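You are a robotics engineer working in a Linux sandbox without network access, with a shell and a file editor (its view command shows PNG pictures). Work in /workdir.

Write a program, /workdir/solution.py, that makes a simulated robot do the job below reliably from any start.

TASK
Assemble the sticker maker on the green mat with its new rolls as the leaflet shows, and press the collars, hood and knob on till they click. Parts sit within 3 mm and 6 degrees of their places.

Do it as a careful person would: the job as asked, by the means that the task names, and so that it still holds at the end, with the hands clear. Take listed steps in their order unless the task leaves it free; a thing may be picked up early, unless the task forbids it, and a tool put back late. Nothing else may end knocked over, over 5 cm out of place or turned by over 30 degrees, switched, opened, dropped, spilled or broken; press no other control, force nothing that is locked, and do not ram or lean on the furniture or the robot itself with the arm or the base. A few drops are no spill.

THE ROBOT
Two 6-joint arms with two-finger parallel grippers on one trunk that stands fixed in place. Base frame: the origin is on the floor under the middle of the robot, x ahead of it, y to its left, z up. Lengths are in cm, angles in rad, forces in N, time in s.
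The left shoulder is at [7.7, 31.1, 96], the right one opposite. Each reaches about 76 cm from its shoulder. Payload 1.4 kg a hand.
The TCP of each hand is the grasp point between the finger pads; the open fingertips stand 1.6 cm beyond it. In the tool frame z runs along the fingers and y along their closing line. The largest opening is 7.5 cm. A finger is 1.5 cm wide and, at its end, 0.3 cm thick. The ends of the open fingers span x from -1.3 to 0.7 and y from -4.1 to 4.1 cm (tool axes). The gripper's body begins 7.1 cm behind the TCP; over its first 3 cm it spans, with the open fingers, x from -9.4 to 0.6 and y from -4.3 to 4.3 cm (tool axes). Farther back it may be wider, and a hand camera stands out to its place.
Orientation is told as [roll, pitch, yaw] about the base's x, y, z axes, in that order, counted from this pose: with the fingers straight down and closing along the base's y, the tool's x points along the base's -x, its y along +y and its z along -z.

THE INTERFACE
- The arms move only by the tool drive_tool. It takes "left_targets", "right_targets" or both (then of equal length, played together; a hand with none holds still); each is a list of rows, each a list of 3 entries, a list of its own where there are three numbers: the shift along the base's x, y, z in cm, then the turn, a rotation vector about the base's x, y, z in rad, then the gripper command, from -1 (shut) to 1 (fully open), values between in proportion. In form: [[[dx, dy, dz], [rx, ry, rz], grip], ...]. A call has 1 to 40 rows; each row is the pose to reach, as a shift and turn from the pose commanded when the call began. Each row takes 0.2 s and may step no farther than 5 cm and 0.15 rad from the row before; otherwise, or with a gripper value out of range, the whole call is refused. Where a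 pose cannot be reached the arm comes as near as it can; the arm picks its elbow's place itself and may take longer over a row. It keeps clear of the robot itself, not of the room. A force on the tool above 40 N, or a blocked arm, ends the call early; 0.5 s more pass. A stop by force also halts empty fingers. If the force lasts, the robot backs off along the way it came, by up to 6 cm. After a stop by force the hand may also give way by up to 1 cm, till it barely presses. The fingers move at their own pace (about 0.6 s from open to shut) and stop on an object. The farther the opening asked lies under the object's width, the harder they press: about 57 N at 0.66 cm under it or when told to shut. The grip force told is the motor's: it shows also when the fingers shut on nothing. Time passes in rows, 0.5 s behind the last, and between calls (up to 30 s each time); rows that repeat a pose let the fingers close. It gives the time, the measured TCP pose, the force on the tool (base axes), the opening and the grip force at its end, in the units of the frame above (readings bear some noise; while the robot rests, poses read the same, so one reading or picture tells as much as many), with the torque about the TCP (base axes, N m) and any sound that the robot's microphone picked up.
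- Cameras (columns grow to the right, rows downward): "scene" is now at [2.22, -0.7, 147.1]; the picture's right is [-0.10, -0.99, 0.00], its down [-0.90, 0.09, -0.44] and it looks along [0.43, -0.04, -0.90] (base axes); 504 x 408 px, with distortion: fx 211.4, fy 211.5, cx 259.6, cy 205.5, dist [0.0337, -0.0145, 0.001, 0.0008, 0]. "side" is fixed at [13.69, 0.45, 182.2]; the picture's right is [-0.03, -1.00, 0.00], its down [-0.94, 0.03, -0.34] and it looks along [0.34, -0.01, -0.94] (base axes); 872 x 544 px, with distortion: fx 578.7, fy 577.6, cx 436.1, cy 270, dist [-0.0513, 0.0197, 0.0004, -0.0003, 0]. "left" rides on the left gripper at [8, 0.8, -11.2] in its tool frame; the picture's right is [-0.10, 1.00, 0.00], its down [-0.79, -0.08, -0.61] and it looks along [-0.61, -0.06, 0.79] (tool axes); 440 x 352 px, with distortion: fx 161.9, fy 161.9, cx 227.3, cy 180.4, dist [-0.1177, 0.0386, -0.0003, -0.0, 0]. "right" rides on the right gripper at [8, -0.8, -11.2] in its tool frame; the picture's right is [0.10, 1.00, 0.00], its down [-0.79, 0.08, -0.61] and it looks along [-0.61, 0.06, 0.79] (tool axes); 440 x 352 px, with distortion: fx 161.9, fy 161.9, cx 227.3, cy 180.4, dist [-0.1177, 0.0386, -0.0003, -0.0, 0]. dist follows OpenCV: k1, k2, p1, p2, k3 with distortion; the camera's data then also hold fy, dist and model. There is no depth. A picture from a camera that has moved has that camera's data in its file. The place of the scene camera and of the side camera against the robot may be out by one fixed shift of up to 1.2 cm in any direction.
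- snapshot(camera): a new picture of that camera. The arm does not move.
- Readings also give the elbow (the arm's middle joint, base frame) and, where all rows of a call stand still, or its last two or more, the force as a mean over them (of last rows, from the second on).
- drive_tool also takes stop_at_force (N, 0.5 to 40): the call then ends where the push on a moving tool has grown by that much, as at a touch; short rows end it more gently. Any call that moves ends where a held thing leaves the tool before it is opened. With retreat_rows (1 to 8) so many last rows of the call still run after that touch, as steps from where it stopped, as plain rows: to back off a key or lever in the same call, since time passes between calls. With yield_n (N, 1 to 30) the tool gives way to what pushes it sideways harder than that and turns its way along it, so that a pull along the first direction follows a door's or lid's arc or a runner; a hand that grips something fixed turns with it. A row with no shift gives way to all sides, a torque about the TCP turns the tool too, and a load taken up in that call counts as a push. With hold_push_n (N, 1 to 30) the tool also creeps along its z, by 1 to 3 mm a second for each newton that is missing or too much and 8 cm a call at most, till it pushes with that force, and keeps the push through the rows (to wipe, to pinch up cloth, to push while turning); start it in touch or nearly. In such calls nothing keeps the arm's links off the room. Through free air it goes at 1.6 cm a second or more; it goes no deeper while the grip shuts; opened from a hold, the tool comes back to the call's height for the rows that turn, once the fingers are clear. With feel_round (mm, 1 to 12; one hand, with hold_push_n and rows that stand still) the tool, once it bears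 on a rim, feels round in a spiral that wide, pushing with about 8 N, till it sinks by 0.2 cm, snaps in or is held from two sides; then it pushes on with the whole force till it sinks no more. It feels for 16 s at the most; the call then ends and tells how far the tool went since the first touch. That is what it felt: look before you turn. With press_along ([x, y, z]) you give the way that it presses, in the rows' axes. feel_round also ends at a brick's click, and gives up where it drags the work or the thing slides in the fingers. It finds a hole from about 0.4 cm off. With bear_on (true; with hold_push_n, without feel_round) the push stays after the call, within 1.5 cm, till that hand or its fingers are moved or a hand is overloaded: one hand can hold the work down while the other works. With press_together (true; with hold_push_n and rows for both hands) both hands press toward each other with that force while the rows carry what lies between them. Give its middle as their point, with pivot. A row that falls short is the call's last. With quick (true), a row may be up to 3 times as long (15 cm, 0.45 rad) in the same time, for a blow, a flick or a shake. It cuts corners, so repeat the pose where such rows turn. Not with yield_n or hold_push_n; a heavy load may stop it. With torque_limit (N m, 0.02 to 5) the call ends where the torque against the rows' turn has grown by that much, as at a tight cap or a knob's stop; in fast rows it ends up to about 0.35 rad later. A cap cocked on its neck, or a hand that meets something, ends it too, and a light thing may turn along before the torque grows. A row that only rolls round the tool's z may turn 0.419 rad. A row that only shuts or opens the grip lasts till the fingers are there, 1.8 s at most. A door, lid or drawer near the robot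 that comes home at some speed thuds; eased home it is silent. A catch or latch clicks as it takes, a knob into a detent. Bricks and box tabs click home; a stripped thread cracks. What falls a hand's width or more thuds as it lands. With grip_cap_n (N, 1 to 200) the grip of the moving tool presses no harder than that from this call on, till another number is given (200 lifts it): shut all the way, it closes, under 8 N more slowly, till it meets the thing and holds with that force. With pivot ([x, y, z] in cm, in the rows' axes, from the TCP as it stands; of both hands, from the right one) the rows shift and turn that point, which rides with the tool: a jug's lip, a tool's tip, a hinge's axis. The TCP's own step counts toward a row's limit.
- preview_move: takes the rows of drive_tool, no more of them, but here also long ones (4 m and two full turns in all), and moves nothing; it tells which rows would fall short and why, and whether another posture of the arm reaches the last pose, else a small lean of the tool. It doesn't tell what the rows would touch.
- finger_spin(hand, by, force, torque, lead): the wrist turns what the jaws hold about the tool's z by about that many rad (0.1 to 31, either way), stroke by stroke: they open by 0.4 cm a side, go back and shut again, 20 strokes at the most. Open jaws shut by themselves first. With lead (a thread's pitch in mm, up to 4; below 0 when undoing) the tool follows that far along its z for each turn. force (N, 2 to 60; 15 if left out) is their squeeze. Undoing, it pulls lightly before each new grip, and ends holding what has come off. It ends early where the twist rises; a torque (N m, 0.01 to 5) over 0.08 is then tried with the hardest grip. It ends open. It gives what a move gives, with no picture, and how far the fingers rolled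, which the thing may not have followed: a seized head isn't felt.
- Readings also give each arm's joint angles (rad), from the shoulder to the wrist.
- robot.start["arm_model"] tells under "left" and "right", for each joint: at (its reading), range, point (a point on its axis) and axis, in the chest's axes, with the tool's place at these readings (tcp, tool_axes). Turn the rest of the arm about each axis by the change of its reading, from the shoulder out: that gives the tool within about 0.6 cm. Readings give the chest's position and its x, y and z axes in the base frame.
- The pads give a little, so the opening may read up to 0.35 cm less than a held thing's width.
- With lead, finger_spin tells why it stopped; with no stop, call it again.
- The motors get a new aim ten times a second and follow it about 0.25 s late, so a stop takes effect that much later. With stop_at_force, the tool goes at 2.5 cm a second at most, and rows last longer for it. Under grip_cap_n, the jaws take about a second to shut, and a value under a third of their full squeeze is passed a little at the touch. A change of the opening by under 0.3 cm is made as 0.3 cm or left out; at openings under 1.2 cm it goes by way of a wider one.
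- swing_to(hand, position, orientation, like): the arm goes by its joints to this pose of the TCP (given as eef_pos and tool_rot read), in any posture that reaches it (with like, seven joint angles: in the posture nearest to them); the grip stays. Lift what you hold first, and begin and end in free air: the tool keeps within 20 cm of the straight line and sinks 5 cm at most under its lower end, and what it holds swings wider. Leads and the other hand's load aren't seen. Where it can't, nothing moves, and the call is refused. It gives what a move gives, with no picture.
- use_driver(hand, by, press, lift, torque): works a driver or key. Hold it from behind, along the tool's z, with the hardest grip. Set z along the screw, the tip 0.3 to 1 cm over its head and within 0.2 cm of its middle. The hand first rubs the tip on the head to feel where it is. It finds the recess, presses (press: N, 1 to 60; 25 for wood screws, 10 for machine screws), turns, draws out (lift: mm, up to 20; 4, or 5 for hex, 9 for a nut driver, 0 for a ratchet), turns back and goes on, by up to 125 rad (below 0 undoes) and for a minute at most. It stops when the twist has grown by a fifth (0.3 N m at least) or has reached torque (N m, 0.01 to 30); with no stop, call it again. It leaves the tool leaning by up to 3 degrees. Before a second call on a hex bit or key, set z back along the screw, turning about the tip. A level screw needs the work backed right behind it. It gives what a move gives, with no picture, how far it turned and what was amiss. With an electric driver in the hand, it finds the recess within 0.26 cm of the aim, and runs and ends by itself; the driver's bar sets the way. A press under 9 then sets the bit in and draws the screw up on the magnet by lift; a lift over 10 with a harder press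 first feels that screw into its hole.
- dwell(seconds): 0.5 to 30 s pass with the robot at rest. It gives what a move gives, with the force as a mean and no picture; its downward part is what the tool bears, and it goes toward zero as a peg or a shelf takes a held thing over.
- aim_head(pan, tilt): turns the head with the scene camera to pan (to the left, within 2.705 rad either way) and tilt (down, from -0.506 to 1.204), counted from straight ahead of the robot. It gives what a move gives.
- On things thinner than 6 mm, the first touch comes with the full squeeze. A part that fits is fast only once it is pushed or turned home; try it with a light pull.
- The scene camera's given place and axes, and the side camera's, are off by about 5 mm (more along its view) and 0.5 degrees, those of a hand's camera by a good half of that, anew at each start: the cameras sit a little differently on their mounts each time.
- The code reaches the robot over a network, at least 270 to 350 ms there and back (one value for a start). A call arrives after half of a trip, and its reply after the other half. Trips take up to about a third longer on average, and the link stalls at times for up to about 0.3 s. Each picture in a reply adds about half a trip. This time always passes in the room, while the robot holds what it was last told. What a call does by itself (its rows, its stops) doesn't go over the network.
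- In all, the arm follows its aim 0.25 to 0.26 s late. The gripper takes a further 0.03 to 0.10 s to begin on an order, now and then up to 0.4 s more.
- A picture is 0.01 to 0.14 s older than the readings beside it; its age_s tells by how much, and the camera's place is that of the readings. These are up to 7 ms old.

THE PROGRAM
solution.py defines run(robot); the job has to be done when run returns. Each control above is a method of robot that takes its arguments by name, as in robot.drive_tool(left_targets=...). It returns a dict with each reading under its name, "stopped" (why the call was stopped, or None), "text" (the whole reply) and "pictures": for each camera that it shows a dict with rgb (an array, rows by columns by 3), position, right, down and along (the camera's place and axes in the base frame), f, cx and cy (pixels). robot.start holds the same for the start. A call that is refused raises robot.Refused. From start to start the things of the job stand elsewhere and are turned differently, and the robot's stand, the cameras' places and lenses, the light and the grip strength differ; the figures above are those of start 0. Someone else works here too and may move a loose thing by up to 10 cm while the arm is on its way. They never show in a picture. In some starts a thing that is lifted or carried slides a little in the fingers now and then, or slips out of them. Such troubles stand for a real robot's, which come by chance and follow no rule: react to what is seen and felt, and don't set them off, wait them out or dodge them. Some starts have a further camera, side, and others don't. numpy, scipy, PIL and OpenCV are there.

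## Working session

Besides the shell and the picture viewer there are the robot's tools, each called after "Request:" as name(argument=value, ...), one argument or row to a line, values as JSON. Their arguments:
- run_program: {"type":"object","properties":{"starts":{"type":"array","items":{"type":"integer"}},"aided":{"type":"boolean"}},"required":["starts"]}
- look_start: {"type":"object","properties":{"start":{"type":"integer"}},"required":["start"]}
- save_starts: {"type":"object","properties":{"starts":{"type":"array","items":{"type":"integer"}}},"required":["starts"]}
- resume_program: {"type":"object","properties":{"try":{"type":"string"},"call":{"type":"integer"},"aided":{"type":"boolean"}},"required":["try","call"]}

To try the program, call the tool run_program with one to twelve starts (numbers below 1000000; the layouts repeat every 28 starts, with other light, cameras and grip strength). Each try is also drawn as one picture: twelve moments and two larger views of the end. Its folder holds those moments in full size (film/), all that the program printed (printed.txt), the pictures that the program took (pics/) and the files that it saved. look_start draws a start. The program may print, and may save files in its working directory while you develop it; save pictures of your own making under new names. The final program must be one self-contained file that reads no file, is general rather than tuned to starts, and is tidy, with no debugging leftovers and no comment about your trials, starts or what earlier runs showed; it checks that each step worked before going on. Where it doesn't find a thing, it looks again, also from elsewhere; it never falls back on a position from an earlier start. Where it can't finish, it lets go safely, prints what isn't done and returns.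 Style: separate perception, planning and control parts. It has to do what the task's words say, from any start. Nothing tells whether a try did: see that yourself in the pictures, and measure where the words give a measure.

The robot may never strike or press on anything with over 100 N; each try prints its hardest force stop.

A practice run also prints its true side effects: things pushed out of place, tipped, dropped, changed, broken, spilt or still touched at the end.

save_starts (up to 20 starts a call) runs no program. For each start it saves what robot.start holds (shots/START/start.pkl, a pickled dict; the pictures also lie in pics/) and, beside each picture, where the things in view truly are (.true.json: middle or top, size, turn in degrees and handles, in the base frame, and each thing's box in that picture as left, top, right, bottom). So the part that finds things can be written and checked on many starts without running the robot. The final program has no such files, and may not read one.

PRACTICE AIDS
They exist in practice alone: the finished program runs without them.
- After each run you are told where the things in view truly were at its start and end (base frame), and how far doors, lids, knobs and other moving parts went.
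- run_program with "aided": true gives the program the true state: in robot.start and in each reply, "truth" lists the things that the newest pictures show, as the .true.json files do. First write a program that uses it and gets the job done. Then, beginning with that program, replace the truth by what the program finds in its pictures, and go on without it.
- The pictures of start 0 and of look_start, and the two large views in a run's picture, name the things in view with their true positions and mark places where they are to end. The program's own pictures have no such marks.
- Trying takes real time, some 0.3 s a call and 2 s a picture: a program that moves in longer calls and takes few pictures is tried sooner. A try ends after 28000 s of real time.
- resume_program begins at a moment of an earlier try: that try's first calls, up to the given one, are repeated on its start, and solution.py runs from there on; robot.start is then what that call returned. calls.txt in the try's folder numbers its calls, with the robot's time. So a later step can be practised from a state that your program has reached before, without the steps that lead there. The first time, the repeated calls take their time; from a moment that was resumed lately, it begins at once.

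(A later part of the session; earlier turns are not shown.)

```bash
cd /workdir; wc -l src/*; cat src/00_head.py src/10_geometry.py src/20_camera.py
```

```text
   15 src/00_head.py
  161 src/10_geometry.py
  292 src/20_camera.py
  200 src/30_shapes.py
  320 src/40_finding.py
  303 src/50_planning.py
  207 src/60_arm.py
  419 src/70_skills.py
 1917 total
"""Assembles the sticker maker on the green mat, in the order of its leaflet.

Lengths are in cm and angles in rad. The world frame is the mat's: its origin is the middle of
the mat's top, x points away from the robot, y to the robot's left and z up. The mat's printed
grid tells where a hand's camera truly is, which the readings of the soft arms do not.
"""
from collections import namedtuple
from copy import copy
from functools import lru_cache
from itertools import product

import cv2
import numpy as np
from scipy.spatial.transform import Rotation


# =============================================================================================
# Geometry
# =============================================================================================

UP = np.array([0., 0., 1.])
FINGERS_DOWN = np.diag([-1., 1., -1.])


def rotation(vector):
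    return Rotation.from_rotvec(np.array(vector, float)).as_matrix()


def rotvec(matrix):
    return Rotation.from_matrix(matrix).as_rotvec()


def about(axis, angle):
    """Rotation matrix (or a stack of them) about the x, y or z axis, given as 0, 1 or 2."""
    angle = np.asarray(angle, float)
    i, j = (axis + 1) % 3, (axis + 2) % 3
    out = np.zeros(angle.shape + (3, 3))
    out[..., axis, axis] = 1
    out[..., i, i] = out[..., j, j] = np.cos(angle)
    out[..., j, i] = np.sin(angle)
    out[..., i, j] = -np.sin(angle)
    return out


def pose(turn=np.eye(3), place=(0, 0, 0)):
    turn, place = np.asarray(turn, float), np.asarray(place, float)
    out = np.zeros(np.broadcast_shapes(turn.shape[:-2], place.shape[:-1]) + (4, 4))
    out[..., :3, :3], out[..., :3, 3], out[..., 3, 3] = turn, place, 1
    return out


def flat_pose(x, y, z=0., yaw=0.):
    return pose(about(2, yaw), (x, y, z))


def inverse(frame):
    turn = np.swapaxes(frame[..., :3, :3], -1, -2)
    return pose(turn, -(turn @ frame[..., :3, 3:])[..., 0])


def apply(frame, points):
    """The points moved by a pose, or by each of a stack of poses."""
    points = np.asarray(points, float)
    place = frame[..., None, :3, 3] if points.ndim > 1 else frame[..., :3, 3]
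    return points @ np.swapaxes(frame[..., :3, :3], -1, -2) + place


def shifted(frame, shift):
    return pose(frame[..., :3, :3], frame[..., :3, 3] + shift)


def twisted(frame, twist):
    """The frame moved by a shift and a turn about its own origin, both along the outer axes."""
    return pose(rotation(twist[3:]) @ frame[:3, :3], frame[:3, 3] + twist[:3])


def twist_between(start, goal):
    return np.r_[goal[:3, 3] - start[:3, 3], rotvec(goal[:3, :3] @ start[:3, :3].T)]


def length(vectors):
    return np.linalg.norm(vectors, axis=-1)


def unit(vectors):
    return vectors / np.maximum(length(vectors), 1e-9)[..., None]


def turn_onto(start, goal):
    """The least rotation that takes one direction onto another."""
    axis = np.cross(start, goal)
    return rotation(unit(axis) * np.arctan2(length(axis), np.dot(start, goal)))


def tilt_of(frame):
    return np.arccos(np.clip(frame[..., 2, 2], -1, 1))


def yaw_of(frame):
    return np.arctan2(frame[..., 1, 0], frame[..., 0, 0])


def wrapped(angle, period=2 * np.pi):
    return (angle + period / 2) % period - period / 2


def tool_turn(yaw, pitch=0., roll=0.):
    """Tool axes. With pitch the fingers point ahead along the yaw; roll tips the closing line."""
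    return about(2, yaw) @ about(1, -np.asarray(pitch)) @ about(0, roll) @ FINGERS_DOWN


# ---- The arm's links, in the robot's base frame ----

SIDES = {'left': 1, 'right': -1}
JOINT_LOW = np.array([-2.583, -1.536, 0.24, -1.536, 0.035, -2.059])
JOINT_HIGH = np.array([3.019, 2.059, 3.054, 1.536, 3.107, 2.059])
SHOULDER_OUT, UPPER_ARM, WRIST_DROP = 2., 26.4, 7.4
FOREARM = np.array([24.5, 0., 6.])
WRIST_TO_TCP = np.array([-4.4, 0., -16.63])


def shoulder(side):
    return np.array([6., 30. * side, 96.])


def forward(q, side):
    """The tool's pose for six joint angles (or a stack of them)."""
    q = np.moveaxis(np.asarray(q, float), -1, 0)
    turn = about(2, -side * q[0])
    place = shoulder(side) + turn[..., 0] * SHOULDER_OUT
    turn = turn @ about(1, q[1])
    place = place + turn[..., 2] * UPPER_ARM
    turn = turn @ about(1, q[2] - np.pi / 2)
    place = place + turn @ FOREARM
    turn = turn @ about(1, q[3] - np.pi / 2)
    place = place - turn[..., 2] * WRIST_DROP
    turn = turn @ about(0, side * (q[4] - np.pi / 2)) @ about(2, side * q[5])
    return pose(turn @ FINGERS_DOWN, place + turn @ WRIST_TO_TCP)


def joints_for(tool, side):
    """Joint angles for a tool pose (or a stack); out of reach, the elbow is beyond its limit."""
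    turn = tool[..., :3, :3] @ FINGERS_DOWN
    wrist = tool[..., :3, 3] - turn @ WRIST_TO_TCP - shoulder(side)
    bearing = np.arctan2(wrist[..., 1], wrist[..., 0])
    local = about(2, -bearing) @ turn
    lean = np.arctan2(local[..., 0, 2], local[..., 2, 2])
    swing = -np.arcsin(np.clip(local[..., 1, 2], -1, 1))
    spin = np.arctan2(local[..., 1, 0], local[..., 1, 1])
    out = np.hypot(wrist[..., 0], wrist[..., 1]) - SHOULDER_OUT + WRIST_DROP * np.sin(lean)
    up = wrist[..., 2] + WRIST_DROP * np.cos(lean)
    fore = length(FOREARM)
    cosine = (out ** 2 + up ** 2 - UPPER_ARM ** 2 - fore ** 2) / (2 * UPPER_ARM * fore)
    bend = np.arccos(np.clip(cosine, -1, 1))
    lift = np.arctan2(out, up) - np.arctan2(fore * np.sin(bend), UPPER_ARM + fore * np.cos(bend))
    elbow = bend + np.arctan2(FOREARM[2], FOREARM[0])
    return np.stack([-side * bearing, lift, elbow - np.maximum(cosine - 1, 0),
                     lean - lift - elbow + np.pi, side * swing + np.pi / 2, side * spin], -1)


def joint_margin(q):
    """How far the joints are from their limits; a nearly straight elbow counts for less."""
    room = np.minimum(q - JOINT_LOW, JOINT_HIGH - q)
    room[..., 2] *= 0.3
    return room.min(-1)


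def within_limits(q):
    return np.clip(q, JOINT_LOW + .02, JOINT_HIGH - .02)


def jacobian(q, side):
    here, moved = forward(q, side), forward(q + 1e-5 * np.eye(6), side)
    turns = rotvec(moved[:, :3, :3] @ here[:3, :3].T)
    return np.c_[moved[:, :3, 3] - here[:3, 3], turns].T / 1e-5


# =============================================================================================
# Perception: cameras
# =============================================================================================

MAT_HALF = np.array([16., 33.])
MAT_THICKNESS = 0.9
MAT_HEIGHT = 74.9
GRID_STEP = 2.
GRID_ORIGIN = np.array([0., 1.])
FULL_OPENING = 7.5

# A finger's outline as its own camera sees it (tool frame, y outward from the pad).
FINGER_BACK = np.array([[.72, .243, 1.22], [.69, .435, .32], [.66, .596, -.48],
                        [.66, .746, -1.28], [.66, 1.298, -2.58], [.64, 1.865, -3.88]])
FINGER_SLANT = np.array([[-.726, .012, 1.12], [-1.663, .016, .12], [-2.685, .079, -1.08],
                         [-3.642, .153, -2.08], [-4.575, .225, -3.08]])
FINGER_TIP = np.array([.564, .13, 1.6])
# Cross sections of a finger: z, least x, greatest x, thickness.
FINGER_SECTIONS = np.array([[1.6, -.45, .6, .2], [.3, -1.5, .7, .45], [-1.3, -2.9, .7, .78],
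                            [-3.1, -4.7, .7, 1.6], [-4.3, -7., .7, 2.1], [-5., -9.5, .7, 2.4],
                            [-6.6, -9.7, .8, 2.6]])


def sample(image, uv):
    """Bilinear samples of a float image."""
    x = np.clip(uv[..., 0], 0, image.shape[1] - 1.001)
    y = np.clip(uv[..., 1], 0, image.shape[0] - 1.001)
    i, j = y.astype(int), x.astype(int)
    a, b = y - i, x - j
    if image.ndim == 3:
        a, b = a[..., None], b[..., None]
    return ((image[i, j] * (1 - b) + image[i, j + 1] * b) * (1 - a)
            + (image[i + 1, j] * (1 - b) + image[i + 1, j + 1] * b) * a)


def profiles(image, uv, normals, reach):
    """The image's change along each normal, at half-pixel offsets up to the reach."""
    offsets = np.arange(-reach - 1, reach + 1.01, .5)
    line = uv[:, None] + normals[:, None] * offsets[:, None]
    along = .6 * (normals[:, ::-1] * [1, -1])[:, None]
    values = (sample(image, line - along) + sample(image, line) + sample(image, line + along)) / 3
    return offsets[1:-1], values[:, 2:] - values[:, :-2]


def best_peaks(offsets, strength, preference=1.):
    """Sub-pixel place and height of the best local maximum in each row."""
    middle = strength[:, 1:-1]
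    is_peak = (middle >= strength[:, :-2]) & (middle > strength[:, 2:]) & (middle > 0)
    k = np.argmax(middle * is_peak * preference, 1) + 1
    rows = np.arange(len(k))
    a, b, c = strength[rows, k - 1], strength[rows, k], strength[rows, k + 1]
    fine = np.clip(.25 * (a - c) / np.minimum(a - 2 * b + c, -1e-6), -.5, .5)
    return offsets[k] + fine, b * is_peak.any(1)


class View:
    """A picture, its lens and the pose of its camera."""

    def __init__(self, picture):
        self.rgb = np.ascontiguousarray(picture['rgb'], np.uint8)
        self.height, self.width = self.rgb.shape[:2]
        self.focal = np.array([picture['f'], picture.get('fy', picture['f'])], float)
        self.centre = np.array([picture['cx'], picture['cy']], float)
        self.dist = np.array(picture.get('dist', np.zeros(5)), float)
        u, _, v = np.linalg.svd(np.array([picture[k] for k in ('right', 'down', 'along')]).T)
        self.told = pose(u @ v, picture['position'])
        self.frame = self.told
        self.blocked = np.zeros((self.height, self.width), bool)
        self.on_grid = False

    @property
    def eye(self):
        return self.frame[:3, 3]

    def project(self, points, frame=None):
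        frame = self.frame if frame is None else frame
        local = (points - frame[:3, 3]) @ frame[:3, :3]
        depth = np.maximum(local[..., 2], 1e-2)
        x, y = local[..., 0] / depth, local[..., 1] / depth
        r2 = np.minimum(x * x + y * y, 6.)
        k1, k2, p1, p2, k3 = self.dist
        gain = 1 + r2 * (k1 + r2 * (k2 + r2 * k3))
        bent = np.stack([x * gain + 2 * p1 * x * y + p2 * (r2 + 2 * x * x),
                         y * gain + p1 * (r2 + 2 * y * y) + 2 * p2 * x * y], -1)
        return bent * self.focal + self.centre

    def rays(self, uv):
        """Directions of pixels in the camera's own frame."""
        lens = np.array([[self.focal[0], 0, self.centre[0]], [0, self.focal[1], self.centre[1]],
                         [0, 0, 1]])
        flat = cv2.undistortPointsIter(np.asarray(uv, float).reshape(-1, 1, 2), lens, self.dist,
                                       None, None, (3, 30, 1e-7))[:, 0]
        return np.c_[flat, np.ones(len(flat))]

    def on_plane(self, uv, z):
        rays = self.rays(uv) @ self.frame[:3, :3].T
        return self.eye + rays * ((z - self.eye[2]) / np.minimum(rays[:, 2], -1e-3))[:, None]

    def shows(self, uv, border=4):
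        """Which pixels lie in the picture and are not covered by the hand."""
        inside = (uv >= border).all(-1) & (uv < [self.width - border, self.height - border]).all(-1)
        spots = np.where(inside[..., None], uv + .5, 0).astype(int)
        return inside & ~self.blocked[spots[..., 1], spots[..., 0]]

    def block_hand(self, mount, opening):
        """Marks the pixels that the camera's own gripper covers."""
        mask = np.zeros(self.blocked.shape, np.uint8)
        solids = [[(x, y, z) for x in (-9., .9) for y in (-4.3, 0, 4.3) for z in (-6.5, -8.5)]]
        for sign in (-1, 1):
            for pair in zip(FINGER_SECTIONS[:-1], FINGER_SECTIONS[1:]):
                solids.append([(x, sign * (opening / 2 + y), z) for z, low, high, thick in pair
                               for x in (low, high) for y in (0, thick)])
        for solid in solids:
            uv = np.clip(self.project(np.array(solid), mount), -2000, 2000)
            cv2.fillConvexPoly(mask, cv2.convexHull(np.round(uv).astype(np.int32)), 1)
        mask[int(self.project(np.array([1., 0, -7.5]), mount)[1]):, 80:-80] = 1
        self.blocked = cv2.dilate(mask, np.ones((3, 3), np.uint8)) > 0


def finger_outline(opening):
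    """Points on both fingers' outlines, with the outline's direction and its outward side."""
    rows = [np.r_[FINGER_TIP, 0, 1, 0, 0, 0, 1]] * 3
    for line, outward in ((FINGER_BACK, 1), (FINGER_SLANT, -1)):
        for a, b in zip(line[:-1], line[1:]):
            rows += [np.r_[a + (b - a) * t, b - a, 0, outward, 0] for t in (.17, .5, .83)]
    rows = np.array(rows).reshape(-1, 3, 3)
    rows[:, 0, 1] += opening / 2
    return np.swapaxes(np.r_[rows, rows * [1, -1, 1]], 0, 1)


def fit_mount(told, views, opening):
    """The camera's true pose on its gripper, from the dark outline of the open fingers."""
    points, tangents, outward = finger_outline(opening)
    images = [np.log(view.rgb.astype(np.float32).mean(2) + 40) for view in views]
    lens, prior, twist = views[0], np.diag([10.] * 3 + [4e4] * 3), np.zeros(6)
    for reach in (12, 9, 6, 4, 3, 2, 2, 2):
        mount = twisted(told, twist)
        uv = lens.project(points, mount)
        normals = unit(lens.project(points + .01 * tangents, mount) - uv)[:, ::-1] * [1, -1]
        normals *= np.sign(((lens.project(points + .01 * outward, mount) - uv) * normals).sum(1))[:, None]
        slopes = [profiles(image, uv, normals, reach) for image in images]
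        miss, height = best_peaks(slopes[0][0], np.mean([slope for _, slope in slopes], 0))
        jac = np.array([((lens.project(points, twisted(told, twist + 1e-5 * e)) - uv) * normals).sum(1)
                        for e in np.eye(6)]).T / 1e-5
        weight = 10 * np.clip(height / .15, 0, 1) / (1 + (miss / (.3 * reach)) ** 2)
        twist += np.linalg.solve(jac.T @ (jac * weight[:, None]) + prior,
                                 jac.T @ (weight * miss) - prior @ twist)
    return twisted(told, twist), np.median(abs(miss))


# ---- The mat and its grid ----

def mat_and_wood(rgb):
    """Masks of the mat's green and of the table's wood."""
    r, g, b = np.moveaxis(rgb.astype(np.float32) + 4, -1, 0)
    green = (g > 1.12 * r) & (g > 1.03 * b) & (b > .88 * r) & (b > .66 * g)
    wood = (r > 1.15 * g) & (r < 1.65 * g) & (g > 1.15 * b) & (g < 1.7 * b) & (r > 70)
    return green, wood


def find_mat(view):
    """The mat's pose in the robot's base frame and how green it is, from an overview picture."""
    cell = .25
    xs, ys = np.arange(0, 100, cell), np.arange(-80, 80, cell)
    cells = np.stack(np.meshgrid(xs, ys, [MAT_HEIGHT], indexing='ij'), -1)[:, :, 0]
    green, wood = mat_and_wood(cv2.medianBlur(view.rgb, 3))
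    evidence = green.astype(np.float32) - wood
    inner, outer = (tuple(int(2 * (half + rim) / cell) + 1 for half in MAT_HALF[::-1]) for rim in (0, 2))
    best = None
    for yaw in np.radians(np.arange(-12, 12.1, .5)):
        uv = view.project(cells @ about(2, yaw).T, view.told).astype(np.float32)
        flat = cv2.remap(evidence, uv[..., 0], uv[..., 1], cv2.INTER_LINEAR)
        inside = cv2.boxFilter(flat, -1, inner, normalize=False, borderType=cv2.BORDER_CONSTANT)
        score = 2 * inside - cv2.boxFilter(flat, -1, outer, normalize=False, borderType=cv2.BORDER_CONSTANT)
        at = np.unravel_index(np.argmax(score), score.shape)
        if best is None or score[at] > best[0]:
            best = score[at], pose(about(2, yaw), about(2, yaw) @ cells[at]), inside[at] / np.prod(inner)
    return best[1:]


def grid_ridges(view):
    """Sub-pixel points on the mat's pale lines, with each line's normal and strength."""
    green = mat_and_wood(cv2.medianBlur(view.rgb, 7))[0] & ~view.blocked
    green = cv2.erode(green.astype(np.uint8), np.ones((5, 5), np.uint8), borderValue=0) > 0
    light = cv2.GaussianBlur(np.log(view.rgb.astype(np.float32).mean(2) + 10), (0, 0), .9)
    gx, gy = (cv2.Sobel(light, cv2.CV_32F, i, 1 - i, ksize=1) / 2 for i in (1, 0))
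    xx, yy = (cv2.Sobel(light, cv2.CV_32F, i, 2 - i, ksize=1) for i in (2, 0))
    xy = cv2.Sobel(light, cv2.CV_32F, 1, 1, ksize=3) / 4
    angle = .5 * np.arctan2(cv2.GaussianBlur(-2 * xy, (0, 0), 1.5), cv2.GaussianBlur(yy - xx, (0, 0), 1.5))
    nx, ny = np.cos(angle), np.sin(angle)
    bend = xx * nx * nx + 2 * xy * nx * ny + yy * ny * ny
    offset = -(gx * nx + gy * ny) / np.minimum(bend, -1e-6)
    sharpest = (xx + yy) / 2 - np.hypot((xx - yy) / 2, xy)
    ridge = green & (bend < -.02) & (bend < .8 * sharpest) & (abs(offset) * np.maximum(abs(nx), abs(ny)) < .55)
    rows, columns = np.nonzero(ridge)
    normals = np.c_[nx[ridge], ny[ridge]]
    return np.c_[columns, rows] + normals * offset[ridge][:, None], normals, -bend[ridge]


GridFit = namedtuple('GridFit', 'frame share count spread')


def lock_on_grid(frame, focal, rays, planes, weight, height_doubt):
    """Fits a camera pose to the grid's lines, starting with those in the thick of the view."""
    turn, eye, every = frame[:3, :3].copy(), frame[:3, 3].copy(), np.arange(len(rays))
    normal = planes @ turn.T
    along = (abs(normal[:, 1]) < abs(normal[:, 0])).astype(int)
    across = 1 - along
    out = rays @ turn.T
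    usable = (out[:, 2] < -.25 * length(out)) & (abs(normal[every, along]) < .25)
    if usable.sum() < 40:
        return GridFit(frame, 0., 0, np.full(6, 9.))
    slope = out[:, :2] / np.maximum(-out[:, 2:], 1e-3)
    vote = weight * usable / (1 + (slope ** 2).sum(1))
    seed = slope[np.argmin(length(slope - np.average(slope, 0, vote)) + 1e3 * ~usable)]
    far = length(slope - seed) * eye[2]
    vote = vote * np.exp(-(far / 6) ** 2)
    heights = eye[2] + np.arange(-height_doubt, height_doubt, .1)
    waves = np.stack([np.exp(2j * np.pi / GRID_STEP * np.outer(heights, slope[across == k, k]))
                      @ vote[across == k] for k in (0, 1)], 1)
    best = np.argmax(abs(waves).sum(1))
    eye[2] = heights[best]
    eye[:2] += wrapped(GRID_ORIGIN - np.angle(waves[best]) * GRID_STEP / (2 * np.pi) - eye[:2], GRID_STEP)
    direction, prior, total = np.eye(3)[along], np.diag([0, 0, 1., 300, 300, 300]), np.zeros(6)
    for scale, radius in ((3, 5), (2, 6), (1.5, 8), (1, 11), (1, 15), (1, 22), (.7, 40), (.5, 99), (.4, 99), (.4, 99)):
        out = rays @ turn.T
        hit = (eye - out * (eye[2] / np.minimum(out[:, 2], -1e-3))[:, None])[every, across]
        line = np.zeros(rays.shape)
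        line[every, across] = hit - wrapped(hit - GRID_ORIGIN[across], GRID_STEP)
        plane = np.cross(line - eye, direction)
        size = length(plane)[:, None]
        miss = (plane / size * out).sum(1) * focal
        jac = np.c_[np.cross(out, direction), np.cross(out, plane)] / size * focal
        trust = weight * usable * (far < radius) / (1 + (miss / scale) ** 2) ** 2
        information = jac.T @ (jac * trust[:, None]) + 1e-3 * np.eye(6)
        step = np.linalg.solve(information + prior, -jac.T @ (trust * miss) - prior @ total)
        total += step
        eye, turn = eye + step[:3], rotation(step[3:]) @ turn
    count = int(((abs(miss) < .7) & usable).sum())
    return GridFit(pose(turn, eye), count / usable.sum(), count, .3 * np.sqrt(np.diag(np.linalg.inv(information))))


def cell_costs(view, frame, shifts):
    """How badly the mat's edges in the picture go with each shift of the camera by whole cells."""
    rows, columns = (a.ravel() for a in np.mgrid[2:view.height:4, 2:view.width:4])
    green, wood = (mask[rows, columns] for mask in mat_and_wood(cv2.medianBlur(view.rgb, 3)))
    out = view.rays(np.c_[columns, rows]) @ frame[:3, :3].T
    steep = (out[:, 2] < -.25 * length(out)) & ~view.blocked[rows, columns]
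    hits = frame[:2, 3] - out[:, :2] * (frame[2, 3] / np.minimum(out[:, 2:], -1e-3))
    beyond = (abs(hits + shifts[:, None]) - MAT_HALF).max(-1)
    wrong = green & (beyond > .5) & (beyond < 5) | wood & (beyond < -.5) & (beyond > -5)
    return .3 * (wrong & steep).sum(1)


def register_on_grid(view, doubt):
    """The camera's pose from the grid, given a guess in view.frame that is off by about doubt.

    Returns the fit and by how much its grid cell beats the next best one, or None.
    """
    uv, normals, strength = grid_ridges(view)
    if len(uv) < 80:
        return None
    rays = view.rays(uv)
    planes = unit(np.cross(rays, view.rays(uv + normals[:, ::-1] * [1, -1])))
    weight = np.minimum(strength, .1) * 10
    guess = turn = view.frame[:3, :3]
    for scale in (.2, .12, .08, .06, .05, .05):
        normal = planes @ turn.T
        direction = np.eye(3)[(abs(normal[:, 1]) < abs(normal[:, 0])).astype(int)]
        miss, jac = (normal * direction).sum(1), np.cross(normal, direction)
        trust = weight / (1 + (miss / scale) ** 2) ** 2
        turn = rotation(np.linalg.solve(jac.T @ (jac * trust[:, None]) + .01 * np.eye(3), -jac.T @ (trust * miss))) @ turn
    lever = np.array([0, 0, 12.])
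    anchor = apply(view.frame, lever)
    starts = [turn, guess] + [about(axis, angle) @ turn for axis in (0, 1) for angle in (-.04, .04)]
    best = None
    for start in starts:
        fit = lock_on_grid(pose(start, anchor - start @ lever), view.focal[0], rays, planes, weight,
                           min(.5 + 2 * doubt, 3.))
        if best is None or fit.share > best.share:
            best = fit
        if best.share > .88:
            break
    if best.share < .7 or best.count < 70:
        return None
    off = apply(best.frame, lever)[:2] - anchor[:2]
    shifts = GRID_STEP * (np.mgrid[-2:3, -2:3].reshape(2, -1).T - np.round(off / GRID_STEP))
    costs = cell_costs(view, best.frame, shifts) + .5 * (length(off + shifts) / doubt) ** 2
    first, second = np.argsort(costs)[:2]
    return best._replace(frame=shifted(best.frame, np.r_[shifts[first], 0])), costs[second] - costs[first]
```

```bash
cd /workdir; cat src/30_shapes.py
```

```text
# =============================================================================================
# Perception: the shapes of the parts, and fitting them to edges in the pictures
# =============================================================================================

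# Upright solids in a part's own frame, whose origin is the middle of its underside.
# A cylinder or box of no height is only a line on a face, such as the rim of a hole.
Cylinder = namedtuple('Cylinder', 'x y radius low high')
Box = namedtuple('Box', 'x y half_x half_y low high')

PLATE_TOP = 1.
ROLLER_PINS = [Cylinder(1.2, y, .29, PLATE_TOP, 4.23) for y in (1.05, -1.05)]
SPINDLES = [Cylinder(-5.02, y, .6, PLATE_TOP, 4.85) for y in (3.3, -3.3)]
SPINDLE_STUBS = [Cylinder(s.x, s.y, .38, s.high, 5.7) for s in SPINDLES]
SPOOL_PIN = Cylinder(5.5, 3.4, .39, PLATE_TOP, 3.43)
SLOT_BLOCK = Box(5.6, -1.6, 2.1, .56, PLATE_TOP, 2.08)
SLOT = Box(5.6, -1.6, 1.73, .23, 2.08, 2.08)
RAILS = ([Box(0, y, 7., .16, PLATE_TOP, 1.7) for y in (6.45, -6.45)]
         + [Box(x, 0, .16, 5., PLATE_TOP, 1.7) for x in (8.45, -8.45)])
HOOD_SHELL = Box(0, 0, 9., 7., 0, 5.3)
HOOD_BAR = Box(0, 0, 1.93, .63, 5.3, 7.2)
HOOD_RING = [Cylinder(SPOOL_PIN.x, SPOOL_PIN.y, radius, 5.33, 5.33) for radius in (.81, 1.13)]
HOLDER = Box(0, 0, 2.3, .8, 0, .97)
HOLDER_POSE = flat_pose(-10.5, -6., yaw=np.pi / 2)
SPOOL_FLANGE = Cylinder(0, 0, 2.1, 4.1, 5.)
SPOOL_NECK = Cylinder(0, 0, .69, 5., 5.5)
SPOOL_STUB = Cylinder(0, 0, .39, 5.5, 6.5)


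def bored(radius, height, *rims):
    return [Cylinder(0, 0, radius, 0, height)] + [Cylinder(0, 0, r, height, height) for r in rims]


SHAPES = {
    'base': [Box(0, 0, 9., 7., 0, PLATE_TOP), SPOOL_PIN, SLOT_BLOCK, SLOT, *ROLLER_PINS, *SPINDLES,
             *SPINDLE_STUBS, *RAILS],
    'roller': bored(1., 3.8, .3),
    'guide': [Box(0, 0, 1.7, .19, 0, 4.)],
    'spool': [Cylinder(0, 0, 2.1, 0, .3), Cylinder(0, 0, 1.19, .3, 4.1), SPOOL_FLANGE, SPOOL_NECK,
              SPOOL_STUB],
    'adhesive roll': bored(2.5, 3.8, .62),
    'backing roll': bored(2.5, 3.8, .62),
    'collar': bored(1.18, .95, .36),
    'hood': [HOOD_SHELL, HOOD_BAR, *HOOD_RING],
    'knob': bored(1.66, 1.8),
}


def volume_points(shape, step, inset=0.):
    """Points all through a shape and on its faces, which lie by the inset within the true ones."""
    clouds = []
    for solid in shape:
        half = np.array([solid[2], solid[-3], (solid.high - solid.low) / 2])
        if half[2] == 0:
            continue
        half = np.maximum(half - inset, .02)
        axes = [np.linspace(-1, 1, max(int(np.ceil(2 * h / step)) + 1, 3 if k < 2 else 2)) for k, h in enumerate(half)]
        cloud = np.stack(np.meshgrid(*axes), -1).reshape(-1, 3)
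        if isinstance(solid, Cylinder):
            cloud[:, :2] = unit(cloud[:, :2]) * abs(cloud[:, :2]).max(1)[:, None]
        clouds.append(cloud * half + [solid.x, solid.y, (solid.low + solid.high) / 2])
    return np.vstack(clouds) if clouds else np.zeros((0, 3))


def distance(points, things, most=3.):
    """Signed distance from points to the nearest of the things, given as (shape, pose), up to most."""
    flat = points.reshape(-1, 3)
    nearest = np.array(np.broadcast_to(most, points.shape[:-1]), float).ravel()
    for shape, frame in things:
        solids = [solid for solid in shape if solid.high > solid.low]
        reach = np.max([(abs(s.x) + s[2], abs(s.y) + s[-3], max(s.high, -s.low)) for s in solids], 0)
        local = (flat - frame[:3, 3]) @ frame[:3, :3]
        beyond = abs(local) - reach
        near = np.flatnonzero((beyond[:, 0] < nearest) & (beyond[:, 1] < nearest) & (beyond[:, 2] < nearest))
        x, y, z = local[near].T
        for solid in solids:
            above = np.maximum(z - solid.high, solid.low - z)
            if isinstance(solid, Cylinder):
                beside = np.hypot(x - solid.x, y - solid.y) - solid.radius
            else:
                beside = outside(abs(x - solid.x) - solid.half_x, abs(y - solid.y) - solid.half_y)
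            nearest[near] = np.minimum(nearest[near], outside(beside, above))
    return nearest.reshape(points.shape[:-1])


def outside(a, b):
    """Signed distance to a corner, from the signed distances to its two faces."""
    return np.hypot(np.maximum(a, 0), np.maximum(b, 0)) + np.minimum(np.maximum(a, b), 0)


def edge_points(shape, eye, step):
    """Points on a shape's edges and outline as seen from the eye, and the edges' directions."""
    points, directions = [], []

    def add_line(start, end):
        count = int(length(end - start) / step)
        points.append(start + np.outer((np.arange(count) + .5) / max(count, 1), end - start))
        directions.append(np.tile(unit(end - start), (count, 1)))

    for solid in shape:
        foot, rise = np.array([solid.x, solid.y, solid.low]), UP * (solid.high - solid.low)
        if isinstance(solid, Cylinder):
            angles = np.linspace(0, 2 * np.pi, max(8, int(2 * np.pi * solid.radius / step)), endpoint=False)
            spokes = about(2, angles)
            for z in {solid.low, solid.high}:
                points.append(spokes[..., 0] * solid.radius + [solid.x, solid.y, z])
                directions.append(spokes[..., 1])
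            sight = eye - foot
            spread = np.arccos(min(solid.radius / max(length(sight[:2]), 1e-6), 1))
            for angle in np.arctan2(sight[1], sight[0]) + np.array([-spread, spread]):
                start = foot + about(2, angle)[:, 0] * solid.radius
                add_line(start, start + rise)
        else:
            corners = foot + np.array([[1, 1, 0], [1, -1, 0], [-1, -1, 0], [-1, 1, 0]]) * [solid.half_x, solid.half_y, 0]
            for start, end in zip(corners, np.roll(corners, 1, 0)):
                add_line(start, start + rise)
                for z in {0, rise[2]}:
                    add_line(start + UP * z, end + UP * z)
    return np.vstack(points), np.vstack(directions)


def hides(shape, points, eye, inset=.03):
    """Which points lie behind the shape as seen from the eye, all in the shape's frame."""
    far = length(eye - points)
    way = (eye - points) / far[:, None]
    way = np.where(abs(way) < 1e-9, 1e-9, way)
    hidden = np.zeros(len(points), bool)
    for solid in shape:
        if solid.high == solid.low:
            continue
        span = (np.array([solid.low + inset, solid.high - inset]) - points[:, 2:]) / way[:, 2:]
        enter, leave, offset = span.min(1), span.max(1), points[:, :2] - solid[:2]
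        if isinstance(solid, Cylinder):
            a, b = (way[:, :2] ** 2).sum(1), (offset * way[:, :2]).sum(1)
            root = b * b - a * ((offset ** 2).sum(1) - (solid.radius - inset) ** 2)
            half = np.sqrt(np.maximum(root, 0))
            enter = np.maximum(enter, (-b - half) / a)
            leave = np.where(root > 0, np.minimum(leave, (-b + half) / a), -1)
        else:
            for k in (0, 1):
                span = (np.array([-1, 1]) * (solid[2 + k] - inset) - offset[:, k:k + 1]) / way[:, k:k + 1]
                enter, leave = np.maximum(enter, span.min(1)), np.minimum(leave, span.max(1))
        hidden |= (leave > np.maximum(enter, 0)) & (enter < far)
    return hidden


def covered(points, eye, others, inset=-.1):
    """Which points are hidden by any of the other things, given as (shape, pose)."""
    hidden = np.zeros(len(points), bool)
    for shape, frame in others:
        back = inverse(frame)
        hidden |= hides(shape, apply(back, points), apply(back, eye), inset)
    return hidden


Fit = namedtuple('Fit', 'frame support count spread')
ON_MAT = np.array([1., 1., .01, .002, .002, .3])
ANY_POSE = np.array([1., 1., 1., .4, .4, .3])


def fit_edges(shape, frame, views, doubt=ON_MAT, others=(), reaches=(3, 2, 1.5, 1.5), step=.25):
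    """Refines a pose so that the shape's edges lie on edges in the views.

    The doubt tells how far the pose may shift and turn. The support is the share of the
    visible edge points that lie on an edge in the end.
    """
    start, prior = frame, np.diag(1 / np.asarray(doubt) ** 2)
    for reach in reaches:
        jacs, misses, weights = [], [], []
        for view in views:
            eye = apply(inverse(frame), view.eye)
            local, along = edge_points(shape, eye, step)
            world = apply(frame, local)
            uv = view.project(world)
            seen = view.shows(uv) & ((world - view.eye) @ view.frame[:3, 2] > 3)
            seen[seen] = ~hides(shape, local[seen], eye) & ~covered(world[seen], view.eye, others)
            if seen.sum() < 4:
                continue
            world, uv = world[seen], uv[seen]
            tangents = (view.project(world + .02 * along[seen] @ frame[:3, :3].T) - uv) / .02
            normals = unit(tangents)[:, ::-1] * [1, -1]
            offsets, change = profiles(view.rgb.astype(np.float32), uv, normals, reach)
            miss, height = best_peaks(offsets, length(change), np.exp(-.85 * (offsets[1:-1] / reach) ** 2))
            slope = np.array([((view.project(world + .01 * e) - uv) * normals).sum(1) for e in np.eye(3)]).T / .01
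            jacs.append(np.c_[slope, np.cross(world - frame[:3, 3], slope)])
            misses.append(miss)
            weights.append(np.c_[np.clip((height - 3) / 22, 0, 1), np.minimum(length(tangents) * step / 2, 1)])
        if not jacs:
            return Fit(frame, 0., 0, np.asarray(doubt, float))
        jac, miss, (clear, share) = np.vstack(jacs), np.concatenate(misses), np.vstack(weights).T
        twist, gone = np.zeros(6), twist_between(start, frame)
        for scale in (.6, .45, .3, .3, .3):
            left = miss - jac @ twist
            trust = 6 * clear * share / (1 + (left / (scale * reach)) ** 2)
            information = jac.T @ (jac * trust[:, None]) + prior
            twist = np.linalg.solve(information, jac.T @ (trust * miss) - prior @ gone)
        frame = twisted(frame, twist)
    support = np.average(np.sqrt(clear) * np.exp(-(left / .7) ** 2), weights=share)
    return Fit(frame, support, share.sum(), np.sqrt(np.diag(np.linalg.inv(information))))
```

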